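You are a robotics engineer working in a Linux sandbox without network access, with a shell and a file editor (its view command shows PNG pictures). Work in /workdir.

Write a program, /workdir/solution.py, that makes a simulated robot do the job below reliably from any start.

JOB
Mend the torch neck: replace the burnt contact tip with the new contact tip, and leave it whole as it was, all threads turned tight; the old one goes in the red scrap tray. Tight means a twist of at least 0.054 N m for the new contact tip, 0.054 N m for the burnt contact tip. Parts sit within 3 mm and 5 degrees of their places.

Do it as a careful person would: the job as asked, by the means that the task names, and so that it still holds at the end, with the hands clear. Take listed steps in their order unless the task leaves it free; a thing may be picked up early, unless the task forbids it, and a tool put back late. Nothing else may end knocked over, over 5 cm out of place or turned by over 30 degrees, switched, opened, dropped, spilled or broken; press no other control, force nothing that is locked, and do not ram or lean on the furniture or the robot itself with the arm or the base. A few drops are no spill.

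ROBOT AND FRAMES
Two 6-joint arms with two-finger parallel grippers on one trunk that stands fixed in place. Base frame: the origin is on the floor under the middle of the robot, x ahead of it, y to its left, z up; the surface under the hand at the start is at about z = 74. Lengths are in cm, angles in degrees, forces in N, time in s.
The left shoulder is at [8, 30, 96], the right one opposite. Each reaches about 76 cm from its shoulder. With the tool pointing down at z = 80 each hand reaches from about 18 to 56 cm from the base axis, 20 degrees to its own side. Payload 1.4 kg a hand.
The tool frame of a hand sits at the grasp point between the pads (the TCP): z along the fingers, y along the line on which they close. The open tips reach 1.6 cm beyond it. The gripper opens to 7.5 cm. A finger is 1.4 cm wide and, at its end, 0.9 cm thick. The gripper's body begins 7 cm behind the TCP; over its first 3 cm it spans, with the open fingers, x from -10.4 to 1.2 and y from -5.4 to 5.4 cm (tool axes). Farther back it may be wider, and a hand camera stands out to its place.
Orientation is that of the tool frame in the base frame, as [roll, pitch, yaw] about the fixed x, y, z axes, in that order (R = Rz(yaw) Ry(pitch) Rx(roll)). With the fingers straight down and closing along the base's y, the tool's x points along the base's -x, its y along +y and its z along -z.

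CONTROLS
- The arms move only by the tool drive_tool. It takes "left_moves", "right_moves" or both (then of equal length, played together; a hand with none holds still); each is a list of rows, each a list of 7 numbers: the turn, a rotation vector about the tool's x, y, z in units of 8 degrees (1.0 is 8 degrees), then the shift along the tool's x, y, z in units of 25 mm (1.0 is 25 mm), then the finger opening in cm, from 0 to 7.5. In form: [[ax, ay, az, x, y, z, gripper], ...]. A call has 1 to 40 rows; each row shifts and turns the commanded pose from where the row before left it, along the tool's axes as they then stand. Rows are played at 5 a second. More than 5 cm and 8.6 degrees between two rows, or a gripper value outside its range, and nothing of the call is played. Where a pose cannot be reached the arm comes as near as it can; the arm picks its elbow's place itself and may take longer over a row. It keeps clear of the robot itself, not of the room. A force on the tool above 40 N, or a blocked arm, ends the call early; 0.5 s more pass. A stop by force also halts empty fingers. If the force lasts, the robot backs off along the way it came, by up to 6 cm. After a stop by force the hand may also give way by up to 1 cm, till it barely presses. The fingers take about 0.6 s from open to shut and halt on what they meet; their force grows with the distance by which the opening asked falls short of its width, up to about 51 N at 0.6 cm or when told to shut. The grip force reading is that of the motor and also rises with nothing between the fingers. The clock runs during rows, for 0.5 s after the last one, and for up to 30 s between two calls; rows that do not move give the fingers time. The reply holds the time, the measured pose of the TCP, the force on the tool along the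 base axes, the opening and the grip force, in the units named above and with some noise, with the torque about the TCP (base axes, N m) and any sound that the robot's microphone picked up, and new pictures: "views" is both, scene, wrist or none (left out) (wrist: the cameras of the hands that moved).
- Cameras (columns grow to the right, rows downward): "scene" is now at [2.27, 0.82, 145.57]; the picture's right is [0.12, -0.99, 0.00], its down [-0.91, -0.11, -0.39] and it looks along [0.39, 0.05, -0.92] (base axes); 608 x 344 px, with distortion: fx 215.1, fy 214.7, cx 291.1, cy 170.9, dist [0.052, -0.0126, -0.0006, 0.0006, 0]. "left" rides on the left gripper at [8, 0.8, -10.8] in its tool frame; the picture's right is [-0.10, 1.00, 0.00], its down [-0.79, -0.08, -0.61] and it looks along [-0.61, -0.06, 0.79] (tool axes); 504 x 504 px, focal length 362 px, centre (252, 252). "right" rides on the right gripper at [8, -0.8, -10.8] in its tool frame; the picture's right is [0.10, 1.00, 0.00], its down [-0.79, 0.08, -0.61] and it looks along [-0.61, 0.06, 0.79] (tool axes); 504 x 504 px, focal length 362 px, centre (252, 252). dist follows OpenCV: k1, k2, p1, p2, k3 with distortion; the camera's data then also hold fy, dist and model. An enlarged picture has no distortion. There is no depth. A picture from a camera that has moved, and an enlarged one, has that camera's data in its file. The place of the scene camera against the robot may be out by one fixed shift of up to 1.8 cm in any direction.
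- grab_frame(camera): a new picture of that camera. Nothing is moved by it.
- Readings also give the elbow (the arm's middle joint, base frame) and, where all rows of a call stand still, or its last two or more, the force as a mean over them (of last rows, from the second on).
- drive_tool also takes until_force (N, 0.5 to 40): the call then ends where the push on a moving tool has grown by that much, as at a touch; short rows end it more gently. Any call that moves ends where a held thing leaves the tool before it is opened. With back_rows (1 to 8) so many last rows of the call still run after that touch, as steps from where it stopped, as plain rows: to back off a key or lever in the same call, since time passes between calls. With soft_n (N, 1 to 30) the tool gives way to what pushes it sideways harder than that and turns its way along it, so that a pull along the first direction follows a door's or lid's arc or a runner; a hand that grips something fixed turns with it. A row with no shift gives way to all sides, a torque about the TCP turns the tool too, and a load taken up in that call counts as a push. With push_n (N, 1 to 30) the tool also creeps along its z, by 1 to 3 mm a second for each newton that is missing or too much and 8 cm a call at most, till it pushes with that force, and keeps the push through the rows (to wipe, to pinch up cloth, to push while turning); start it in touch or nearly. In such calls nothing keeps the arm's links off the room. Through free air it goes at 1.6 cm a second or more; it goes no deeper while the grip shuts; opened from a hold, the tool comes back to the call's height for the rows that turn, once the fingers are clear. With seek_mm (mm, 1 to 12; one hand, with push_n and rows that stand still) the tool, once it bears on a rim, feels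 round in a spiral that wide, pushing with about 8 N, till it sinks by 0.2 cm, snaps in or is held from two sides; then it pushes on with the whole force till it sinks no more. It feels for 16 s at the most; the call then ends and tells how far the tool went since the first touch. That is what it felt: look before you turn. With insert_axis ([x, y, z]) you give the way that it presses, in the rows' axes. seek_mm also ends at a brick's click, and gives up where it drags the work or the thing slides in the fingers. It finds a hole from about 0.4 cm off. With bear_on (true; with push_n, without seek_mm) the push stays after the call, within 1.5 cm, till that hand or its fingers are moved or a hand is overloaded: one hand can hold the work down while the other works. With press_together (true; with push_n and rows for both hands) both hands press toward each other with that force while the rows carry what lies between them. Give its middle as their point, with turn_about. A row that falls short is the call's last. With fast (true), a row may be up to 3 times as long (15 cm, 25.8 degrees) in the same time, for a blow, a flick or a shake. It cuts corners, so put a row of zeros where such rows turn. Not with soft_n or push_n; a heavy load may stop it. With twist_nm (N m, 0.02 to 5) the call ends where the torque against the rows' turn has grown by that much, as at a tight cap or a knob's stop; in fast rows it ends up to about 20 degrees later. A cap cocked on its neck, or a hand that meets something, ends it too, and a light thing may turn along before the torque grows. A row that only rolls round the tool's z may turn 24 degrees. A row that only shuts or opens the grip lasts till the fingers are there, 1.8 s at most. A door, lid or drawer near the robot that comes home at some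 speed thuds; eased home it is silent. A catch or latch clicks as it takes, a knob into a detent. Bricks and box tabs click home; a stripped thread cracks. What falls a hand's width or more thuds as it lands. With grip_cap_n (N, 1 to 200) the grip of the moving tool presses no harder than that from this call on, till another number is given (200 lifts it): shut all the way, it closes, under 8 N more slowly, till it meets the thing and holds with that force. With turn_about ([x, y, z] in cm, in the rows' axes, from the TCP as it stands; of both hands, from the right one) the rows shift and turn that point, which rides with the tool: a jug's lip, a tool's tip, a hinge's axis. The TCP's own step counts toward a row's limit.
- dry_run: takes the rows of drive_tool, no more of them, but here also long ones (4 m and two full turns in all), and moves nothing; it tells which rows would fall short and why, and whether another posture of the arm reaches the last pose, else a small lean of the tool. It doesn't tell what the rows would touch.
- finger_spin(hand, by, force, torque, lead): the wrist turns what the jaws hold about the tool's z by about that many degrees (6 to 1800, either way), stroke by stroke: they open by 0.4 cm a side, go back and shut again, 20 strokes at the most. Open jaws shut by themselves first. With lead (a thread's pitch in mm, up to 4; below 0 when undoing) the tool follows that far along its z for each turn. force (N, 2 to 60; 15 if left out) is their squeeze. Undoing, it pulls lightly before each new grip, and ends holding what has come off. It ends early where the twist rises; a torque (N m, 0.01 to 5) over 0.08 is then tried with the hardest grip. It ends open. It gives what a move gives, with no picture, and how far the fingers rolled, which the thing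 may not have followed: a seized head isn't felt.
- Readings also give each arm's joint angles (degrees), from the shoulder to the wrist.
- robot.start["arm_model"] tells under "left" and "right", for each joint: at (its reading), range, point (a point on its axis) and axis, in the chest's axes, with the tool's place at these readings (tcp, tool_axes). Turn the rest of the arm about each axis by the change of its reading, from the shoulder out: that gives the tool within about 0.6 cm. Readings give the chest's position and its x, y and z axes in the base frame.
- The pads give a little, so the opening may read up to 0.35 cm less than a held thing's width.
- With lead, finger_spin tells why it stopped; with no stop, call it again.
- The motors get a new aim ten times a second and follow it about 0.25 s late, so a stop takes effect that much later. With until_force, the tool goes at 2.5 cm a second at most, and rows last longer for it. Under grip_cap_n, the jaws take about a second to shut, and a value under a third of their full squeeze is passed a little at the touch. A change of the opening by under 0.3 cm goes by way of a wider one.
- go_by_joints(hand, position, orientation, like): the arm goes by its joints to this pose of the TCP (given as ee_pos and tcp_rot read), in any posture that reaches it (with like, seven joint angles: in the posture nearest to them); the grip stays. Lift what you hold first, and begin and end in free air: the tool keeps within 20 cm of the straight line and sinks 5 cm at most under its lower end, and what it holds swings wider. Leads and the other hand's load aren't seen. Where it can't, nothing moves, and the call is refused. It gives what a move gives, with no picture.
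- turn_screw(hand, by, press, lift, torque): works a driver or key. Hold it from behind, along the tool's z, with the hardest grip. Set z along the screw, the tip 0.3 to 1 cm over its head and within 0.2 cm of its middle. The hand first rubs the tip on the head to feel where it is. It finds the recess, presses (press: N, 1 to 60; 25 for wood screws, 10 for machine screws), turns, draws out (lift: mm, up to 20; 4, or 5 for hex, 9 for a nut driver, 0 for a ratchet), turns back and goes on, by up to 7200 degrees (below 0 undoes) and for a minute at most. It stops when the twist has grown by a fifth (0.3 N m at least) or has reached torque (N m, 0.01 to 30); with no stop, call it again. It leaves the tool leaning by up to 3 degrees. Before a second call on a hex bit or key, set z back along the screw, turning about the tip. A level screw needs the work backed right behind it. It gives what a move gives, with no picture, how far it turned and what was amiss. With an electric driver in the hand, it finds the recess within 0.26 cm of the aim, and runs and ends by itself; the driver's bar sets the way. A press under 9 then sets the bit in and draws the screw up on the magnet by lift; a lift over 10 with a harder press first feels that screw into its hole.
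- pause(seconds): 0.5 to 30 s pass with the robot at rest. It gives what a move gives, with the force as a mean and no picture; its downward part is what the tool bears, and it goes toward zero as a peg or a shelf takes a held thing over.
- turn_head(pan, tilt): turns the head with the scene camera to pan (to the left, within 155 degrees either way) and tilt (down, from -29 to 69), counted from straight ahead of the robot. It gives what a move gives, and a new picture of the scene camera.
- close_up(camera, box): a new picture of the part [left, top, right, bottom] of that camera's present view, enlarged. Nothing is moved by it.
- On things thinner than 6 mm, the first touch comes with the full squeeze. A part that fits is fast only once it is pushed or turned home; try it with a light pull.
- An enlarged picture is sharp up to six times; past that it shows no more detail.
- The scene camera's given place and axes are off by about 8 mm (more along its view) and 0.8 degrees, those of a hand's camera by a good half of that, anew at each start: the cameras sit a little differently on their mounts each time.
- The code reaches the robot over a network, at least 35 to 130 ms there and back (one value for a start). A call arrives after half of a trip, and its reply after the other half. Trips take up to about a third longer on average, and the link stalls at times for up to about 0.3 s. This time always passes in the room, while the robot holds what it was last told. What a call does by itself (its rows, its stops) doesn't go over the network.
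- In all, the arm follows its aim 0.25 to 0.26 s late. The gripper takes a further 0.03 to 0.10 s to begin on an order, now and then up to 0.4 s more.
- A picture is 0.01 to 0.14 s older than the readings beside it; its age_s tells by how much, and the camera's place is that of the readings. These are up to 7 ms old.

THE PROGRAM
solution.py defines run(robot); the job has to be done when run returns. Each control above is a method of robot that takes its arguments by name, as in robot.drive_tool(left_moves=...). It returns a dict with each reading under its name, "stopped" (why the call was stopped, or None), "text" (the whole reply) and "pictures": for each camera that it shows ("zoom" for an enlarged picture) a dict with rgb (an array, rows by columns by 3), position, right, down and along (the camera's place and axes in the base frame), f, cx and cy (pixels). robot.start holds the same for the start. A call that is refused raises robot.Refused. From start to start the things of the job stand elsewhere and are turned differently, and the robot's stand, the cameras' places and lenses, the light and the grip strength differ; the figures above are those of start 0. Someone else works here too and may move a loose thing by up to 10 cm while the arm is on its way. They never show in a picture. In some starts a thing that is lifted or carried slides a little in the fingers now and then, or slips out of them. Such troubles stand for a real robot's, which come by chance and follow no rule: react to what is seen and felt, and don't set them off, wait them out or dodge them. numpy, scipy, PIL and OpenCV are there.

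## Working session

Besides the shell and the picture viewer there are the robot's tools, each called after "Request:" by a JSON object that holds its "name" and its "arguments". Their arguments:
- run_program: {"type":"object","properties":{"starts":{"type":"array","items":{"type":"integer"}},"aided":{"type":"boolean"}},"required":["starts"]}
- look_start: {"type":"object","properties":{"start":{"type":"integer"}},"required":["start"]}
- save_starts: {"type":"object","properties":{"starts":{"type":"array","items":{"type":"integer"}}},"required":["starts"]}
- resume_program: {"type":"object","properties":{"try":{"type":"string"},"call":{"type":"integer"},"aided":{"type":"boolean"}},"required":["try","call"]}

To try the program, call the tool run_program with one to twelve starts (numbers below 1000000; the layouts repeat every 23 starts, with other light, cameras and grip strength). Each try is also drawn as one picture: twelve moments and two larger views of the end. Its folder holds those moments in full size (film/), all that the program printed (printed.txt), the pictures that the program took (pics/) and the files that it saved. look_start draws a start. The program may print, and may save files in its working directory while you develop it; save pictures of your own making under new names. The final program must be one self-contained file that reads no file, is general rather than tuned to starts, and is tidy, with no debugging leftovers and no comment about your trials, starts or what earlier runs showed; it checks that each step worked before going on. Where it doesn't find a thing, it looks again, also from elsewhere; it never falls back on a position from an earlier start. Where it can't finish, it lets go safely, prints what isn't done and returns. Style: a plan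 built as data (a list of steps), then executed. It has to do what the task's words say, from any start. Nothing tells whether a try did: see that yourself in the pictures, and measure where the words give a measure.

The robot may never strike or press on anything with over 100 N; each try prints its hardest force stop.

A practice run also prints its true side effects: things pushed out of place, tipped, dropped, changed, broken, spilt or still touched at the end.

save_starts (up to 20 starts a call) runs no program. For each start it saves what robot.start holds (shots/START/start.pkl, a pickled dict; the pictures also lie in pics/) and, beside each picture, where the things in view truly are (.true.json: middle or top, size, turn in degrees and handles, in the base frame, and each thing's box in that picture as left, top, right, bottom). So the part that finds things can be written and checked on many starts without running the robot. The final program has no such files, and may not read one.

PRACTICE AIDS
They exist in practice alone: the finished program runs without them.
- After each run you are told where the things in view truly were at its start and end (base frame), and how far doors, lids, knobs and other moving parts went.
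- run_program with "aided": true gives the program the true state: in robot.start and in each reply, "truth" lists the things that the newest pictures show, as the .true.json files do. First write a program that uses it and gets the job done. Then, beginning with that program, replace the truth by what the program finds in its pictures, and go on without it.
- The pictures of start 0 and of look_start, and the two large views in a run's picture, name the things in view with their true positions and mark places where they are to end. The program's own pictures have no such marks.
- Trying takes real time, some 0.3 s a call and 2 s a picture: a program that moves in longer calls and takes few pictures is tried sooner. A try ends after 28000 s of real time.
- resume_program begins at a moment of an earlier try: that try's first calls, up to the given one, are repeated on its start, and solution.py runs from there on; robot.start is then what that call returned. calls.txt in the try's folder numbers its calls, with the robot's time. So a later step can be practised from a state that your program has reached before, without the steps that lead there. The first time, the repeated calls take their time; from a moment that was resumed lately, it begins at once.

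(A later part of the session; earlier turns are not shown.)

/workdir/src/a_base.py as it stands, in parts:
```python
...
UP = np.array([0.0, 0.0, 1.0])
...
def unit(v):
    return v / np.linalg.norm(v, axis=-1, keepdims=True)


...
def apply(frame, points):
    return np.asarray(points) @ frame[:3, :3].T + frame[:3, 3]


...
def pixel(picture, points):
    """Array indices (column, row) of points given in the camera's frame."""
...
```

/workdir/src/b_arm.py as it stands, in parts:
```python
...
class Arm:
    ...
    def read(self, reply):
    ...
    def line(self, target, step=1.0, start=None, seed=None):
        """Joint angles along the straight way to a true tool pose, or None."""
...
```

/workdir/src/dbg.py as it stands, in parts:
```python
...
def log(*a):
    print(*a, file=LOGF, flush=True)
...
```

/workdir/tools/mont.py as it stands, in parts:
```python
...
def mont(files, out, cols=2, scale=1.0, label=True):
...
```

```bash
cd /workdir && cat src/c_fit.py src/d_eye.py tmp/e6.py tools/build.sh tools/mont.py
```

```text
# ---------------------------------------------------------------- seeing turned parts

class Shape:
    """A turned part as (radius, height) outlines: its solid, and the edges and colour that show."""

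    def __init__(self, solid, sides, rings, painted, middle):
        self.solid, self.sides, self.rings = np.array(solid), sides, rings
        self.painted, self.middle = np.array(painted), middle

    def edges(self, origin, axis):
        """Points, tangents and outward marks of the edges that a camera at (0, 0, 0) sees."""
        height = -origin @ axis
        toward = -origin - height * axis
        distance = np.linalg.norm(toward)
        frame = np.array([toward / distance, np.cross(axis, toward / distance), axis])
        points, tangents = [], []
        for (r0, h0), (r1, h1), count in self.sides:
            slope = (r1 - r0) / (h1 - h0)
            cos = np.clip((r0 + slope * (height - h0)) / distance, -1, 1)
            share = (np.arange(count) + 0.5) / count
            for sin in np.sqrt(1 - cos ** 2) * np.array([1, -1]):
                radius = r0 + (r1 - r0) * share
                points.append(np.c_[radius * cos, radius * sin, h0 + (h1 - h0) * share])
                tangents.append(np.tile([slope * cos, slope * sin, 1], (count, 1)))
        for radius, level, count in self.rings:
            phase = (np.arange(count) + 0.5) * 2 * np.pi / count
            points.append(np.c_[radius * np.cos(phase), radius * np.sin(phase), np.full(count, level)])
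            tangents.append(np.c_[-np.sin(phase), np.cos(phase), np.zeros(count)])
        points, tangents = np.vstack(points), np.vstack(tangents)
        along = np.r_[np.arange(0.02, 0.6, 0.04), np.arange(0.6, 8, 0.15)]
        rays = points[:, None] + unit([distance, 0, height] - points)[:, None] * along[:, None]
        wall = np.interp(rays[..., 2], self.solid[:, 1], self.solid[:, 0], left=-1, right=-1)
        seen = ~(np.hypot(rays[..., 0], rays[..., 1]) < wall - 0.006).any(1)
        return origin + points @ frame, tangents @ frame, seen

    def hull(self, origin, axis, outline=None):
        """Circles of points round the part."""
        outline = self.solid if outline is None else outline
        x = unit(np.cross(axis, [0.3, 0.2, 0.9] if abs(axis[2]) < 0.8 else [1.0, 0, 0]))
        phase = np.linspace(0, 2 * np.pi, 24, endpoint=False)[:, None]
        circle = np.cos(phase) * x + np.sin(phase) * np.cross(axis, x)
        return origin + outline[:, 1, None, None] * axis + outline[:, 0, None, None] * circle

    def mask(self, picture, origin, axis, size, offset=(0, 0), outline=None):
        mask = np.zeros(size, np.uint8)
        circles = (pixel(picture, self.hull(origin, axis, self.painted if outline is None else outline)) + offset) * 16
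        for a, b in zip(circles, circles[1:]):
            cv2.fillConvexPoly(mask, cv2.convexHull(np.vstack([a, b]).astype(np.int32)), 1, shift=4)
        return mask


NOZZLE = Shape(solid=[(1.236, -1.572), (1.24, 0), (1.24, 4.383), (0.694, 6.9)],
               sides=[((1.236, -1.45), (1.236, -0.1), 8), ((1.24, 0.1), (1.24, 4.383), 28), ((1.24, 4.383), (0.694, 6.9), 18)],
               rings=[(0.694, 6.9, 40), (0.465, 6.9, 40), (1.24, 0, 40), (1.236, -1.572, 40), (1.24, 1.515, 40)],
               painted=[(1.24, 0), (1.24, 4.383), (0.694, 6.9)], middle=3.5)
TIP = Shape(solid=[(0.38, 0), (0.38, 0.799), (0.6, 0.8), (0.6, 2.7), (0.25, 4.15), (0.2, 4.2)],
            sides=[((0.6, 0.9), (0.6, 2.7), 20), ((0.6, 2.7), (0.25, 4.15), 16)],
            rings=[(0.6, 0.8, 48), (0.06, 4.2, 12), (0.25, 4.15, 24)],
            painted=[(0.38, 0), (0.38, 0.799), (0.6, 0.8), (0.6, 2.7), (0.25, 4.2)], middle=2.4)


def balanced(picture):
    """The picture's colours with the cast taken out; most of what is seen is grey."""
    rgb = picture["rgb"].astype(np.float32)
    return rgb / picture.get("cast", 1.0)


def colour_cast(rgb):
    sample = rgb[::3, ::3].reshape(-1, 3).astype(np.float32)
    sample = sample[(sample.mean(1) > 50) & (sample.max(1) < 245)]
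    return np.median(sample / sample.mean(1, keepdims=True), 0).astype(np.float32)


def ramp(x, low, high):
    return np.clip((x - low) / (high - low), 0, 1)


def warm(picture, low, high, strength=0.3):
    """How surely each pixel has a warm hue between low and high (0 is red, 1 is yellow)."""
    red, green, blue = cv2.split(cv2.GaussianBlur(balanced(picture), (0, 0), 0.7))
    hue = (green - blue) / np.maximum(red - blue, 1)
    return ramp((red - blue) / (red + 12), strength - 0.1, strength + 0.1) * ramp(hue, low - 0.05, low + 0.05) * ramp(-hue, -high - 0.05, -high + 0.05)


def copper(picture):
    return warm(picture, 0.15, 0.56)


def match(shape, picture, colour, origin, axis, reach):
    """Shift a part's expected outline onto the colour in the picture. Returns its origin and a score."""
    best, pad = (origin, -1.0), 160
    padded = cv2.copyMakeBorder(colour.astype(np.float32), pad, pad, pad, pad, cv2.BORDER_CONSTANT)
    centre = origin + shape.middle * axis
    for scale in (1.0, 0.93, 1.07):
        place = centre * scale - shape.middle * axis
        outline = pixel(picture, shape.hull(place, axis, shape.painted)).reshape(-1, 2)
        rim = max(2, int(0.2 * shape.painted[:, 0].max() * 2 * picture["f"] / centre[2]))
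        corner = np.floor(outline.min(0)).astype(int) - rim - 1
        size = np.ceil(outline.max(0)).astype(int) + rim + 1 - corner
        if centre[2] < 3 or (size >= np.array(padded.shape[::-1])).any():
            continue
        inside = shape.mask(picture, place, axis, size[::-1], -corner)
        around = cv2.dilate(inside, cv2.getStructuringElement(cv2.MORPH_ELLIPSE, (2 * rim + 1,) * 2)) - inside
        score = cv2.matchTemplate(padded, (inside / inside.sum() - 0.8 * around / around.sum()).astype(np.float32), cv2.TM_CCORR)
        rows, columns = np.indices(score.shape)
        shift = np.stack([columns, rows], -1) - pad - corner
        away = np.linalg.norm(shift, axis=-1) / (reach * picture["f"] / centre[2])
        at = np.unravel_index(np.argmax(np.where(away < 1, score - 0.1 * away ** 2, -9)), score.shape)
        if away[at] < 1 and score[at] > best[1]:
            found = ray(picture, pixel(picture, centre) + shift[at]) * centre[2] * scale
            best = (found - shape.middle * axis, float(score[at]))
    return best


def nearest_edges(image, pixels, normals, reach):
    """Offset along each normal of the likeliest edge, and its strength."""
    along = np.arange(-reach - 3, reach + 3.01, 0.5)
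    profile = 0
    for side in (-1.5, 0, 1.5):
        at = (pixels[:, None] + normals[:, None] * along[:, None] + side * (normals[:, None, ::-1] * [1, -1])).astype(np.float32)
        profile = profile + cv2.remap(image, at[..., 0], at[..., 1], cv2.INTER_LINEAR, borderMode=cv2.BORDER_REPLICATE) / 3
    slope = 2 * np.linalg.norm(gaussian_filter1d(profile, max(1.6, reach / 3), axis=1, order=1), axis=2)
    peak = (slope >= np.roll(slope, 1, 1)) & (slope > np.roll(slope, -1, 1)) & (np.abs(along) <= reach)
    score = np.where(peak, np.sqrt(slope) * np.exp(-0.75 * (along / reach) ** 2), 0)
    rows, at = np.arange(len(pixels)), np.clip(score.argmax(1), 1, len(along) - 2)
    before, top, after = slope[rows, at - 1], slope[rows, at], slope[rows, at + 1]
    offset = along[at] + 0.5 * np.clip(0.5 * (before - after) / np.minimum(before - 2 * top + after, -1e-6), -1, 1)
    return offset, np.where(score.max(1) > 0, top, 0)


class Sighting:
    """A part's pose in a camera's frame, and the share of its edges that were found there."""

    def __init__(self, origin, axis, quality):
        self.origin, self.axis, self.quality = origin, axis, quality

    def moved(self, frame):
        return Sighting(apply(frame, self.origin), frame[:3, :3] @ self.axis, self.quality)

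    def at(self, height):
        return self.origin + height * self.axis


def fit_edges(shape, picture, image, origin, axis, expected, doubt, hidden, reaches):
    """Pull a part's edges onto those of the picture; `doubt` (degrees) ties its axis to the expected one."""
    size = np.array(image.shape[1::-1])
    quality = 0.0
    for reach in reaches:
        points, tangents, seen = shape.edges(origin, axis)
        pixels = pixel(picture, points)
        seen &= (pixels > 4).all(1) & (pixels < size - 5).all(1) & ~hidden(points)
        if seen.sum() < 20:
            return Sighting(origin, axis, 0.0)
        points, tangents, pixels = points[seen], tangents[seen], pixels[seen]
        normals = unit(pixel(picture, points + 1e-3 * tangents) - pixels)[:, ::-1] * [-1, 1]
        offset, strength = nearest_edges(image, pixels, normals, reach)
        trust = np.minimum(1, strength / 5) * (strength > 1.2)
        centre = origin + shape.middle * axis
        push = np.c_[normals, -(normals * points[:, :2]).sum(1) / points[:, 2]] * picture["f"] / points[:, 2:]
        first = unit(np.cross(axis, centre))
        swings = np.array([first, np.cross(axis, first)])
        jacobian = np.c_[push, np.cross(points - centre, push) @ swings.T]
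        noise = max(0.45, reach / 5)
        tie = np.diag([0.05, 0.05, 0.05, 0, 0]) + np.diag([0, 0, 0, 1, 1]) * (3 * noise / math.radians(doubt)) ** 2
        wanted = np.r_[0, 0, 0, swings @ np.cross(axis, expected)]
        step = np.zeros(5)
        for spread in (3, 2, 1, 1, 1):
            weight = trust / (1 + ((offset - jacobian @ step) / (noise * spread)) ** 2)
            step = np.linalg.solve(jacobian.T @ (jacobian * weight[:, None]) + tie, jacobian.T @ (weight * offset) + tie @ wanted)
        axis = turn(step[3:] @ swings) @ axis
        origin = centre + step[:3] - shape.middle * axis
        quality = float(np.mean((strength > 1.2) * np.exp(-0.5 * ((offset - jacobian @ step) / 0.8) ** 2)))
    return Sighting(origin, axis, quality)


def fit(shape, picture, origin, axis, doubt, hidden):
    """The best of several edge fits that start round a guess."""
    red, green, blue = cv2.split(picture["rgb"].astype(np.float32))
    image = np.dstack([(red + green + blue) * 0.233, red - blue, (red + blue) / 2 - green])
    centre = origin + shape.middle * axis
    first = unit(np.cross(axis, centre))
    fits = []
    for scale, tilt, reach in [(1, 0, 5), (1, 0, 18), (1, 1, 10), (1, -1, 10), (0.96, 0, 10), (1.04, 0, 10)]:
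        guess = turn(first * math.radians(tilt * min(doubt, 5))) @ axis
        reaches = [r for r in (18, 14, 10, 10, 7, 7, 5, 5, 3, 3, 2.5, 2.5) if r <= reach]
        fits.append(fit_edges(shape, picture, image, centre * scale - shape.middle * guess, guess, axis, doubt, hidden, reaches))
    return max(fits, key=lambda found: found.quality)


# ---------------------------------------------------------------- the hand camera

FINGERTIP = np.array([0.0, 0.1, 1.6])    # in the tool's frame, y counted outward from the pad


def behind_fingers(arm):
    """A test of which points, in the hand camera's frame, the gripper hides."""
    eye = arm.eye()

    def hidden(points):
        share = np.linspace(0.01, 0.7, 70)[:, None]
        x, y, z = np.moveaxis(apply(eye, points[:, None] * (1 - share)), -1, 0)
        back, out = 1.7 - z, np.abs(y) - arm.opening / 2
        finger = (back > 0) & (out > 0.04) & (out < 0.5 + 0.3 * back) & (x < 0.4 + 0.03 * back) & (x > -0.4 - 1.1 * back)
        body = (z < -5.8) & (x < 1.3) & (np.abs(y) < 5.5)
        return (finger | body).any(1)
    return hidden


def sight(arm, shape, guess, reach, doubt, colour=copper):
    """Find a part within `reach` cm of a guess (both in the hand camera's frame); None if it is not there."""
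    view = arm.robot.start["pictures"][arm.side]
    origin = guess.origin
    if reach > 0.8:
        picture = arm.snap()
        arm.cast = picture["cast"] = colour_cast(picture["rgb"])
        origin, score = match(shape, picture, colour(picture), origin, guess.axis, reach)
        if score < 0.3:
            return None
    picture = arm.zoom(pixel(view, shape.hull(origin, guess.axis)).reshape(-1, 2))
    picture["cast"] = arm.cast
    origin, score = match(shape, picture, colour(picture), origin, guess.axis, 0.8)
    found = fit(shape, picture, origin, guess.axis, doubt, behind_fingers(arm))
    note("sight", arm=arm, picture=picture, found=found, shape=shape, guess=guess, score=score)
    return found if found.quality > 0.5 and score > 0.2 else None


def sight_in_room(arm, shape, guess, reach, doubt, colour=copper):
    found = sight(arm, shape, guess.moved(np.linalg.inv(arm.camera())), reach, doubt, colour)
    return found and found.moved(arm.camera())


def fingertip_pixels(arm):
    """Rays (camera frame) to the ends of the two fingers, or None for one that is not clearly seen."""
    view, rays = arm.robot.start["pictures"][arm.side], []
    to_camera = np.linalg.inv(arm.eye())
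    for sign in (-1, 1):
        end = apply(to_camera, FINGERTIP * [1, sign, 1] + [0, sign * arm.opening / 2, 0])
        picture = arm.zoom(pixel(view, end)[None])
        grey = cv2.GaussianBlur(picture["rgb"].astype(np.float32).max(2), (0, 0), 1.0)
        across = unit(pixel(picture, end + 0.1 * to_camera[:3, 1]) - pixel(picture, end))
        outward = np.array([across[1], -across[0]])
        level = (np.percentile(grey[-20:], 8) + np.median(grey[:200])) / 2
        count, labels, stats, _ = cv2.connectedComponentsWithStats((grey < level).astype(np.uint8))
        low = [k for k in range(1, count) if labels[-1].tolist().count(k) > 20]
        if not low:
            rays.append(None)
            continue
        spots = np.argwhere(labels == max(low, key=lambda k: stats[k, 4]))[:, ::-1]
        height, scale = spots @ outward, picture["f"] / end[2]
        top = np.sort(height)[-3]
        cap = spots[height > top - 0.12 * scale]
        widths = [np.ptp(spots[np.abs(height - top + d * scale) < 1] @ across) / scale for d in (0.1, 0.4, 0.7)]
        rays.append(ray(picture, (cap @ across).mean() * across + top * outward))
        note("finger", arm=arm, picture=picture, ray=rays[-1], sign=sign, widths=widths)
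    return rays


def calibrate(arm, sightings, fingertips, neck):
    """Fit the arm's errors to views of the upright neck and of its own fingertips. Returns the neck's place."""
    def misses(x):
        errors, foot = x[:-2], np.r_[x[-2:], neck[2]]
        eye, out = arm.eye(errors), [errors / ERROR_SIZE, (foot - neck)[:2] / 1.5]
        for q, slack, seen, height in sightings:
            found = seen.moved(arm.chain(q + arm.bias(q, slack, errors))[0] @ eye)
            out += [(found.at(height) - foot - height * UP) / 0.08, np.degrees(found.axis[:2]) / 0.3]
        for end, direction in fingertips:
            end = apply(np.linalg.inv(eye), end)
            out.append((end[:2] - direction[:2] * end[2]) / 0.015)
        return np.concatenate(out)
    result = least_squares(misses, np.r_[arm.errors, neck[:2]], loss="soft_l1", f_scale=2.0, max_nfev=30)
    arm.errors = result.x[:-2]
    note("calibrate", errors=result.x, rest=result.fun[len(result.x):])
    return np.r_[result.x[-2:], neck[2]]

def prep(robot):
    N=truth(robot.start,'gas nozzle');N[2]=84.4
    arm=Arm(robot,'right' if N[1]<0 else 'left');az=arm.bearing(N)
    arm.slide(shifted(arm.tool(),[-3,0,8]),2)
    for g in (2.5,7.5):
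        arm.fingers(g,6);rays=fingertip_pixels(arm)
    tips=[(FINGERTIP*[1,s,1]+[0,s*arm.opening/2,0],r) for s,r in zip((-1,1),rays)]
    S=[]
    for d,lean,back,z in((0,15,4,96),(-55,15,3,95),(-25,25,4,94),(55,15,3,95),(25,8,3,95),(0,15,3,94)):
        q=arm.solve(tool_pose(np.r_[N[:2],z]-back*heading(az+d),az+d,lean))
        if q is None: log('unreachable',d);continue
        arm.follow(arm.sweep(q));state(arm)
        s=sight(arm,NOZZLE,Sighting(N,UP,0).moved(np.linalg.inv(arm.camera())),4,8)
        if s: S.append((arm.q,arm.slack,s,3.5));N=calibrate(arm,S,[],N)
    return arm,N,az,S
def main(robot):
    arm,N,az,S=prep(robot)
    held=np.array([-0.1,0,1.2])
    G=tool_pose(N+2.4*UP,az,15,held)
    arm.slide(shifted(G,3*UP));state(arm)
    s=sight_in_room(arm,NOZZLE,Sighting(N,UP,0),0.8,3);N=s.at(3.5)-3.5*UP
    G=tool_pose(N+2.4*UP,az,15,held)
    arm.slide(G,0.6);log('miss',arm.miss(G,held,(.1,.1,.1,1,1))[0])
    for i in range(5):
        arm.nudge(*arm.miss(G,held,(0.1,0.1,0.15,1,4)));log('miss',arm.miss(G,held,(.1,.1,.1,1,1))[0])
    s=sight_in_room(arm,NOZZLE,Sighting(N,UP,0),0.8,3)
    arm.fingers(0,8);state(arm,'shut')
    s=sight_in_room(arm,NOZZLE,Sighting(N,UP,0),0.8,3)
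    G=arm.tool();q=arm.q
    for i in range(1,13):
        path=arm.line(shifted(G,0.4*i*UP),0.2,shifted(G,0.4*(i-1)*UP),q);q=path[-1]
        arm.send([q+np.sign(q-arm.solve(G,q))*FRICTION*[0,1,1,1,0,0] for q in path]);state(arm,f'pull {0.4*i:.1f}')
        if arm.tool()[2,3]>G[2,3]+1.5:break
    s=sight(arm,NOZZLE,s.moved(np.linalg.inv(G@arm.eye())),2,5)
    if s is None: return
    for h in (3,4.5,6,7.5):
        arm.slide(shifted(G,h*UP),0.5);state(arm,f'up {h}')
    s=sight(arm,NOZZLE,s,2,5)
    h=s.moved(arm.eye())
    spot=N+[-8,-6,0];spot[2]=74
    arm.slide(shifted(G,8*UP+(spot-N)*[1,1,0]),1.5)
    P=tool_pose(spot,az,15,h.origin)
    arm.slide(shifted(P,1.0*UP),1.2);arm.settle(shifted(P,UP));state(arm)
    arm.slide(shifted(P,-0.3*UP),0.25);state(arm,'down')
    s=sight(arm,NOZZLE,s,0.8,5)
    arm.fingers(7.5,6);state(arm,'open')
    s=sight(arm,NOZZLE,s,0.8,5)
    arm.slide(shifted(P,19*UP),1.5)
    for d,lean,back,z in((0,15,3,94),(0,52,6,87.5),(20,40,5,89),(0,30,5,91),(-50,15,2,93),(50,15,2,93),(0,15,0,91)):
        q=arm.solve(tool_pose(np.r_[N[:2],z]-back*heading(az+d),az+d,lean))
        if q is None: log('unreachable',d);continue
        arm.follow(arm.sweep(q));state(arm)
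        p=arm.zoom(pixel(robot.start['pictures'][arm.side],apply(np.linalg.inv(arm.camera()),NOZZLE.hull(N,UP).reshape(-1,3))),3)
        note('view',arm=arm,picture=p,neck=N)
def run(robot):
    try: main(Spy(robot))
    finally: dump()
#!/bin/bash
# build.sh file... : dev build with debug hooks
cd /workdir; cat src/a_base.py src/dbg.py src/b_arm.py src/c_fit.py src/d_eye.py "$@" > solution.py; python3 -m py_compile solution.py
import sys
from PIL import Image, ImageDraw
def mont(files, out, cols=2, scale=1.0, label=True):
    ims=[Image.open(f).convert('RGB') if isinstance(f,str) else Image.fromarray(f) for f in files]
    ims=[i.resize((int(i.width*scale),int(i.height*scale)),Image.LANCZOS) for i in ims]
    w=max(i.width for i in ims); h=max(i.height for i in ims)
    rows=(len(ims)+cols-1)//cols
    M=Image.new('RGB',(w*cols,h*rows))
    for k,i in enumerate(ims):
        if label:
            ImageDraw.Draw(i).text((3,3),'/'.join(files[k].split('/')[-3::2]) if isinstance(files[k],str) else str(k),fill=(0,255,255))
        M.paste(i,((k%cols)*w,(k//cols)*h))
    M.save(out)
if __name__=='__main__':
    mont(sys.argv[4:],sys.argv[1],int(sys.argv[2]),float(sys.argv[3]))
```

```bash
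cd /workdir && python3 tools/mont.py tmp/m.png 4 0.8 runs/011_start6/pics/0{63,65,67,69,71,73,75}_zoom.png && ls runs/011_start6/pics | tail -20; tail -30 runs/011_start6/log.txt
```

```text
#40 t53 pull 1.2 [ 43.76 -13.93  88.06] lag [ 0.   2.2  2.5 -3.1 -0.  -0. ] f [  0.4  -0.2 -10.9] m [ 0.04 -0.06  0.02] o 2.38 52.9
#41 t54 pull 1.6 [ 43.71 -13.94  88.15] lag [ 0.   2.4  3.  -3.6 -0.  -0. ] f [ -2.   -0.5 -12.5] m [ 0.06 -0.04 -0.02] o 2.38 52.5
#42 t55 pull 2.0 [ 43.7  -13.94  88.28] lag [-0.   2.6  3.3 -4.  -0.   0. ] f [ -0.7   0.5 -13.3] m [ 0.04 -0.06  0.  ] o 2.38 53.6
#43 !! drive_tool None ['heard: pop']
#43 t56 pull 2.4 [ 43.65 -13.99  89.82] lag [ 0.1  2.1  1.4 -1.3  0.1  0.1] f [ 1.   0.6 -2.2] m [ 0.01 -0.05 -0.02] o 2.38 53.1
#45 t56 sight NOZZLE q0.72 s0.88 room [ 43.98 -13.83  86.31] [0.5 0.2] tool [0.51 0.03 3.49] [-14.7  -0.2]
#46 t59 up 3 [ 43.64 -13.96  90.34] lag [-0.1  0.6  0.3 -0.1 -0.1 -0.2] f [ 1.7  0.5 -0.6] m [-0.03 -0.03 -0.04] o 2.38 53.0
#47 t61 up 4.5 [ 43.57 -14.    91.9 ] lag [ 0.   0.   1.  -0.5  0.1  0.3] f [ 0.   0.5 -1.5] m [ 0.04  0.02 -0.01] o 2.38 52.4
#48 t63 up 6 [ 43.52 -14.01  93.48] lag [-0.   0.3  0.4  0.2 -0.1 -0.3] f [-0.7 -0.3 -0.5] m [0.01 0.05 0.03] o 2.38 53.2
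#49 t65 up 7.5 [ 43.52 -14.08  95.01] lag [-0.   0.3  0.4  0.4  0.2  0.1] f [ 0.1  0.1 -0.8] m [0.01 0.03 0.01] o 2.38 52.4
#51 t65 sight NOZZLE q0.72 s0.91 room [ 43.83 -13.92  91.5 ] [0.9 0.4] tool [0.51 0.03 3.5 ] [-14.7  -0.2]
#56 t77  [ 35.77 -19.92  78.51] lag [ 0.   0.  -0.   0.1  0.  -0.1] f [0.5 0.  0.3] m [-0.01  0.02 -0.01] o 2.38 53.3
#57 t80 down [ 35.21 -20.04  77.55] lag [-0.  -0.9  0.2  1.7  0.1  0.2] f [-3.   0.5  5.4] m [-0.01 -0.01 -0.01] o 2.38 53.0
#58 t80 sight NOZZLE q0.71 s0.91 room [ 35.53 -19.86  74.04] [0.9 0.1] tool [0.5  0.04 3.5 ] [-14.7  -0.3]
#59 t83 open [ 35.62 -19.88  77.57] lag [-0.  -0.9  0.2  0.7  0.1  0.1] f [-0.9  0.8  0.8] m [ 0.    0.02 -0.02] o 7.46 0.0
#60 t83 sight NOZZLE q0.78 s0.93 room [ 35.53 -19.85  74.02] [0.1 0. ] tool [0.99 0.07 3.41] [-14.9  -0. ]
#62 t90  [ 41.54 -15.08  93.65] lag [ 0.   0.5  0.1 -0.3 -0.   0. ] f [ 0.   0.1 -0.7] m [ 0.01 -0.01  0.01] o 7.46 0.1
#63 view neck=[ 44.19 -13.72  84.39] opening=7.46 t=89.6
#64 t94  [ 38.64 -15.98  87.55] lag [ 0.1 -0.1  0.2 -0.4 -0.3 -0.1] f [-0.1  0.4  0.4] m [ 0.   -0.01  0.02] o 7.46 0.1
#65 view neck=[ 44.19 -13.72  84.39] opening=7.46 t=93.9
#66 t96  [ 40.26 -16.86  88.63] lag [ 0.2  0.4  0.2 -0.  -0.1  0.1] f [-0.6  0.5  0.1] m [ 0.   -0.01  0.01] o 7.46 0.1
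#67 view neck=[ 44.19 -13.72  84.39] opening=7.46 t=96.3
#68 t98  [ 39.54 -15.91  90.55] lag [ 0.   0.6  0.2 -0.  -0.1 -0. ] f [ 0.6 -0.1 -0.4] m [-0.01  0.01  0.02] o 7.46 0.1
#69 view neck=[ 44.19 -13.72  84.39] opening=7.46 t=98.4
#70 t102  [ 42.33 -12.82  92.7 ] lag [ 0.   0.6 -0.3  0.3 -0.1 -0.1] f [-1.1 -1.  -1.1] m [0.01 0.01 0.  ] o 7.46 0.1
#71 view neck=[ 44.19 -13.72  84.39] opening=7.46 t=101.5
#72 t106  [ 43.57 -15.38  92.81] lag [-0.   0.4 -0.1 -0.  -0.1  0.1] f [-1.1  0.   0. ] m [ 0.01 -0.03  0.03] o 7.46 0.0
#73 view neck=[ 44.19 -13.72  84.39] opening=7.46 t=105.8
#74 t109  [ 44.28 -14.07  90.83] lag [-0.3  0.3 -0.1  0.1 -0.3 -0.3] f [ 0.2 -0.9 -0.1] m [ 0.01 -0.01  0.02] o 7.46 0.0
#75 view neck=[ 44.19 -13.72  84.39] opening=7.46 t=108.6Traceback (most recent call last):
  File "/workdir/tools/mont.py", line 15, in <module>
    mont(sys.argv[4:],sys.argv[1],int(sys.argv[2]),float(sys.argv[3]))
    ~~~~^^^^^^^^^^^^^^^^^^^^^^^^^^^^^^^^^^^^^^^^^^^^^^^^^^^^^^^^^^^^^^
  File "/workdir/tools/mont.py", line 4, in mont
    ims=[Image.open(f).convert('RGB') if isinstance(f,str) else Image.fromarray(f) for f in files]
         ~~~~~~~~~~^^^
    fp = builtins.open(filename, "rb")
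FileNotFoundError: [Errno 2] No such file or directory: 'runs/011_start6/pics/063_zoom.png'
```

View /workdir/tmp/m.png

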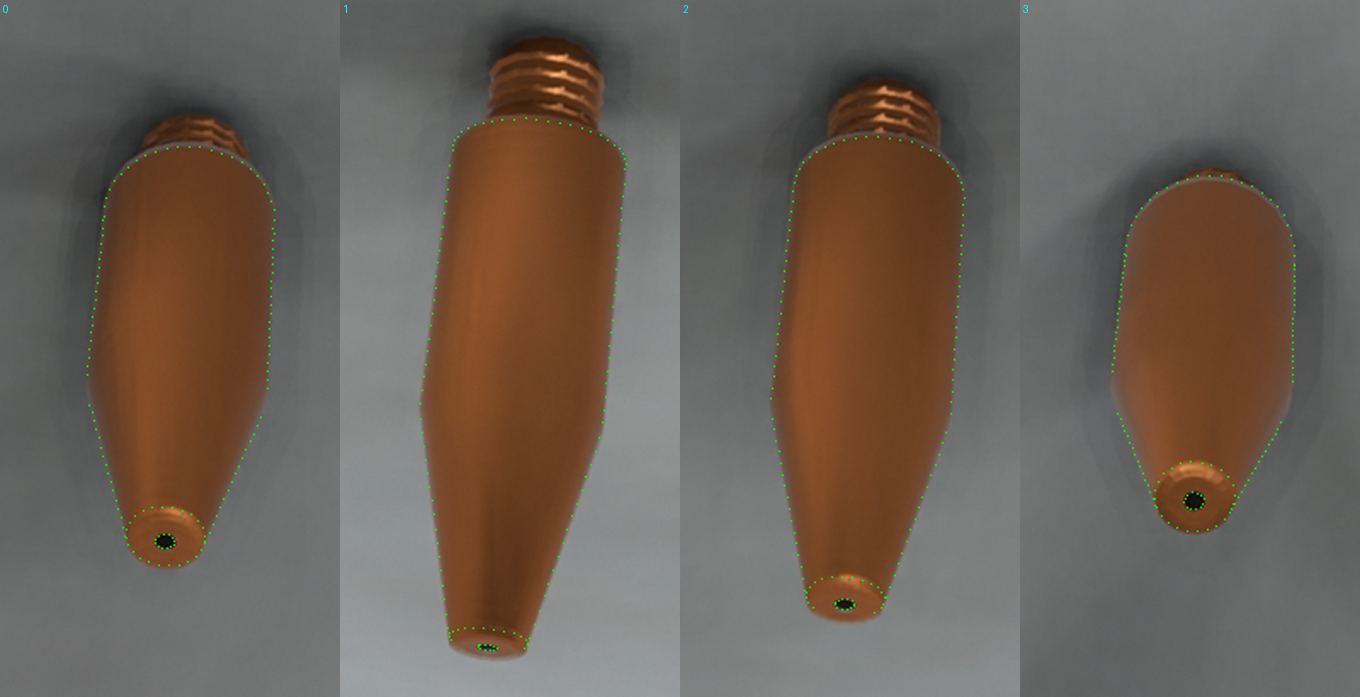

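```bash
cd /workdir && ls runs/011_start6 runs/011_start6/pics | head -40; cat > tools/pk.py <<'E'
import pickle, sys, cv2, numpy as np
sys.path.insert(0,'/workdir/tools')
from mont import mont
def load(run):
    return pickle.load(open(f'/workdir/runs/{run}/log.pkl','rb'))
def pic(e):
    p=dict(e['picture']); p['rgb']=cv2.imdecode(p['rgb'],1); return p
if __name__=='__main__':
    L=load(sys.argv[1]); calls=set(map(int,sys.argv[4:]))
    mont([pic(e)['rgb'] for e in L if 'picture' in e and e['call'] in calls],'/workdir/tmp/m.png',int(sys.argv[2]),float(sys.argv[3]))
E
python3 tools/pk.py 011_start6 4 0.8 63 65 67 69 71 73 75
```

```text
runs/011_start6:
calls.txt
film
film.png
log.pkl
log.txt
pics
printed.txt
solution.py

runs/011_start6/pics:
000_left.json
000_left.png
000_right.json
000_right.png
000_scene.json
000_scene.png
005_zoom.json
005_zoom.png
006_zoom.json
006_zoom.png
008_zoom.json
008_zoom.png
009_zoom.json
009_zoom.png
012_right.json
012_right.png
013_zoom.json
013_zoom.png
015_right.json
015_right.png
016_zoom.json
016_zoom.png
019_right.json
019_right.png
020_zoom.json
020_zoom.png
023_right.json
023_right.png
024_zoom.json
```

View /workdir/tmp/m.png

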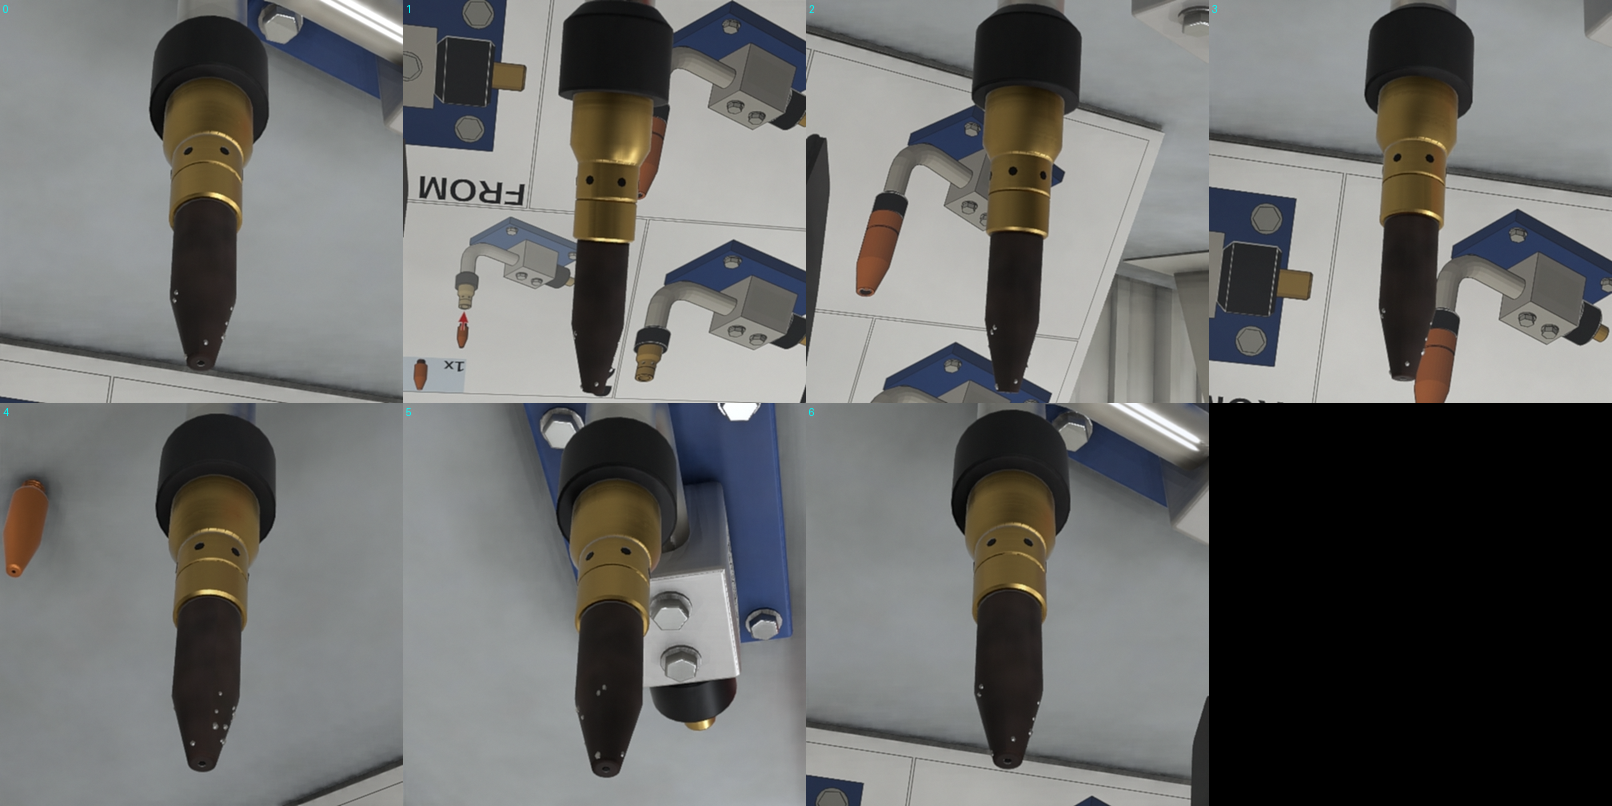

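```bash
cd /workdir && cat > tmp/rect.py <<'E'
import sys; sys.path.insert(0,'tools')
from pk import *
exec(open('src/a_base.py').read()); exec(open('src/c_fit.py').read())
L=load('011_start6')
V=[e for e in L if e['kind']=='view']
def rect(e,N,lo=-2,hi=7.2,s=110):
    p=pic(e); C=np.linalg.inv(e['camera']); 
    side=unit(np.cross(UP,e['camera'][:3,3]-N))
    u,h=np.meshgrid(np.arange(-1.6,1.6,1/s),np.arange(hi,lo,-1/s))
    P=apply(C,N+u[...,None]*side+h[...,None]*UP); px=pixel(p,P).astype(np.float32)
    im=cv2.remap(p['rgb'],px[...,0],px[...,1],cv2.INTER_CUBIC)
    im=np.clip(im*1.6,0,255).astype(np.uint8)
    for k in np.arange(lo,hi,0.5):
        y=int((hi-k)*s); cv2.line(im,(0,y),(25,y),(0,255,0),1); cv2.putText(im,f'{k:.1f}',(28,y+4),0,0.4,(0,255,0))
    return im
mont([rect(V[i],V[i]['neck']) for i in (1,2,3,0)],'tmp/m.png',4,1)
E
python3 tmp/rect.py
```

```text
(no output)
```

View /workdir/tmp/m.png

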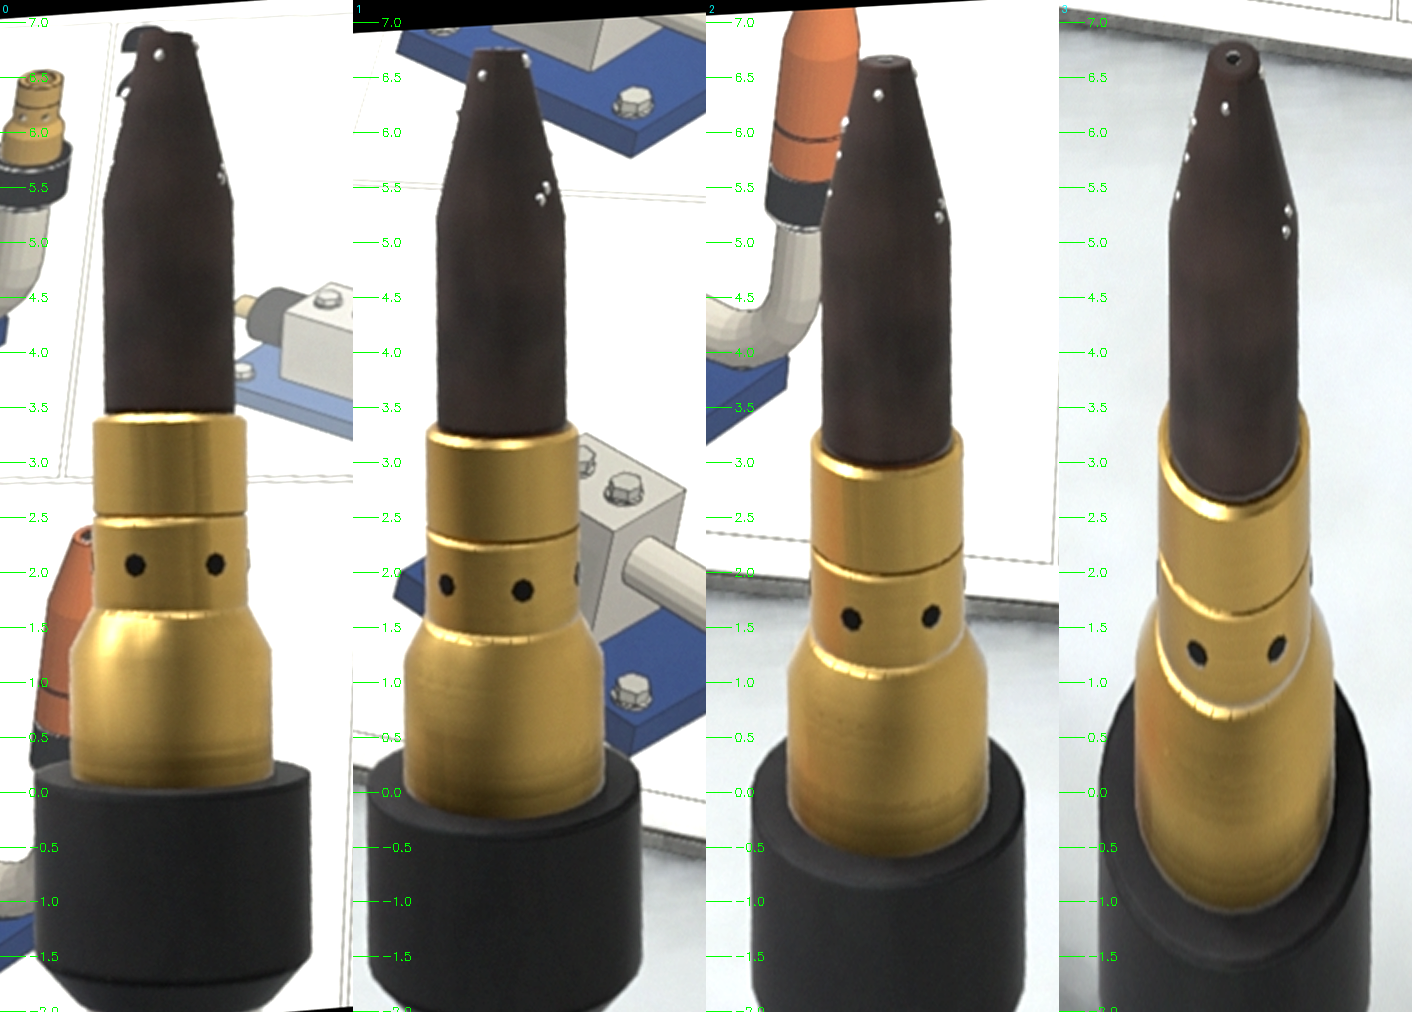

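```bash
cd /workdir && cat tmp/prof.py; cat shots/6/pics/000_scene.true.json | python3 -c "
import json,sys
for t in json.load(sys.stdin) if True else []: print(t)" | cut -c1-400 | head -30
```

```text
import sys,pickle;sys.path.insert(0,'tools')
from vis0 import *
from lib0 import copper
from mont import mont
np.set_printoptions(precision=3,suppress=True,linewidth=200)
L=pickle.load(open('runs/008_start6/log.pkl','rb'))
def nozzle(x):
    R,hc,rt,ri,rc,hb,hg=x
    return dict(solid=[(rc,hb),(rc,-1e-3),(R,0),(R,hc),(rt,6.9)],copper=[(R,0),(R,hc),(rt,6.9)],sides=[((rc,hb+.1),(rc,-.1)),((R,.1),(R,hc)),((R,hc),(rt,6.9))],rings=[(rt,6.9),(ri,6.9),(R,0),(rc,hb),(R,hg)])
def tip(x):
    R,hs,hc,rt,ri,ht=x
    return dict(solid=[(.38,0),(.38,hs-1e-3),(R,hs),(R,hc),(rt,ht),(rt-.05,4.2)],copper=[(.38,0),(.38,hs-1e-3),(R,hs),(R,hc),(rt,4.2)],sides=[((R,hs+.1),(R,hc)),((R,hc),(rt,ht))],rings=[(R,hs),(ri,4.2),(rt,ht)])
ims=[]
for tag,mk,x,O,fix in(('nozzle',nozzle,[1.24,4.45,.7,.5,1.24,-1.5,1.5],[44.9,-13,84.4],[]),('tip',tip,[.6,.85,2.75,.26,.07,4.15],[49.4,-21.4,74],[0])):
    x=np.array(x);Z=[e for e in L if e['tag']=='pic '+tag];fs=[]
    for e in Z:
        p=e['pic'];o=(np.array(O)-p['position'])@axes(p);a=np.array([0,0,1.])@axes(p)
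        o,a,s=coarse(mk(x),p,o,a,copper(p['rgb']));fs.append(fit(mk(x),p,o,a))
    for it in range(3):
        sh0=mk(x);sh0['n']=[max(3,int(14*(b[1]-a[1])/2)) for a,b in sh0['sides']]
        def res(y):
            sh=mk(y[:len(x)]);sh['n']=sh0['n']
            return np.concatenate([((outline(sh,e['pic'],*step(f['o'],f['a'],y[len(x)+5*i:][:5]))[0]-f['tgt'])*f['n']).sum(1)*f['w'] for i,(e,f) in enumerate(zip(Z,fs))]+[(y[:len(x)]-x)[fix]*1e4])
        r=least_squares(res,np.r_[x,np.zeros(5*len(Z))],loss='cauchy',f_scale=.5,max_nfev=15,x_scale='jac');y=r.x;x=y[:len(x)];print(tag,x)
        fs=[fit(mk(x),e['pic'],*step(f['o'],f['a'],y[len(x)+5*i:][:5]),reaches=(6,4,3,2,2)) for i,(e,f) in enumerate(zip(Z,fs))]
    for e,f in zip(Z,fs):
        p=e['pic'];A=axes(p);aw=A@f['a'];ow=p['position']+A@(f['o']+f['a']*(3.5 if tag=='nozzle' else 2))
        print(ow-O-[0,0,3.5 if tag=='nozzle' else 2],np.degrees(aw[:2]).round(1),f['ok'].sum(),round(f['rms'],2),np.array(e['r']['right_joint angles'])[[0,1,3,4,5,6]])
        e['fit']=f
    ims+=[draw(Z[i]['pic'],fs[i],mk(x),1) for i in ((0,2,7,8,10,12) if tag=='nozzle' else (1,3))]
mont(ims,'tmp/m.png',4,0.8)
pickle.dump(L,open('tmp/fits8.pkl','wb'))
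time_s
things
```

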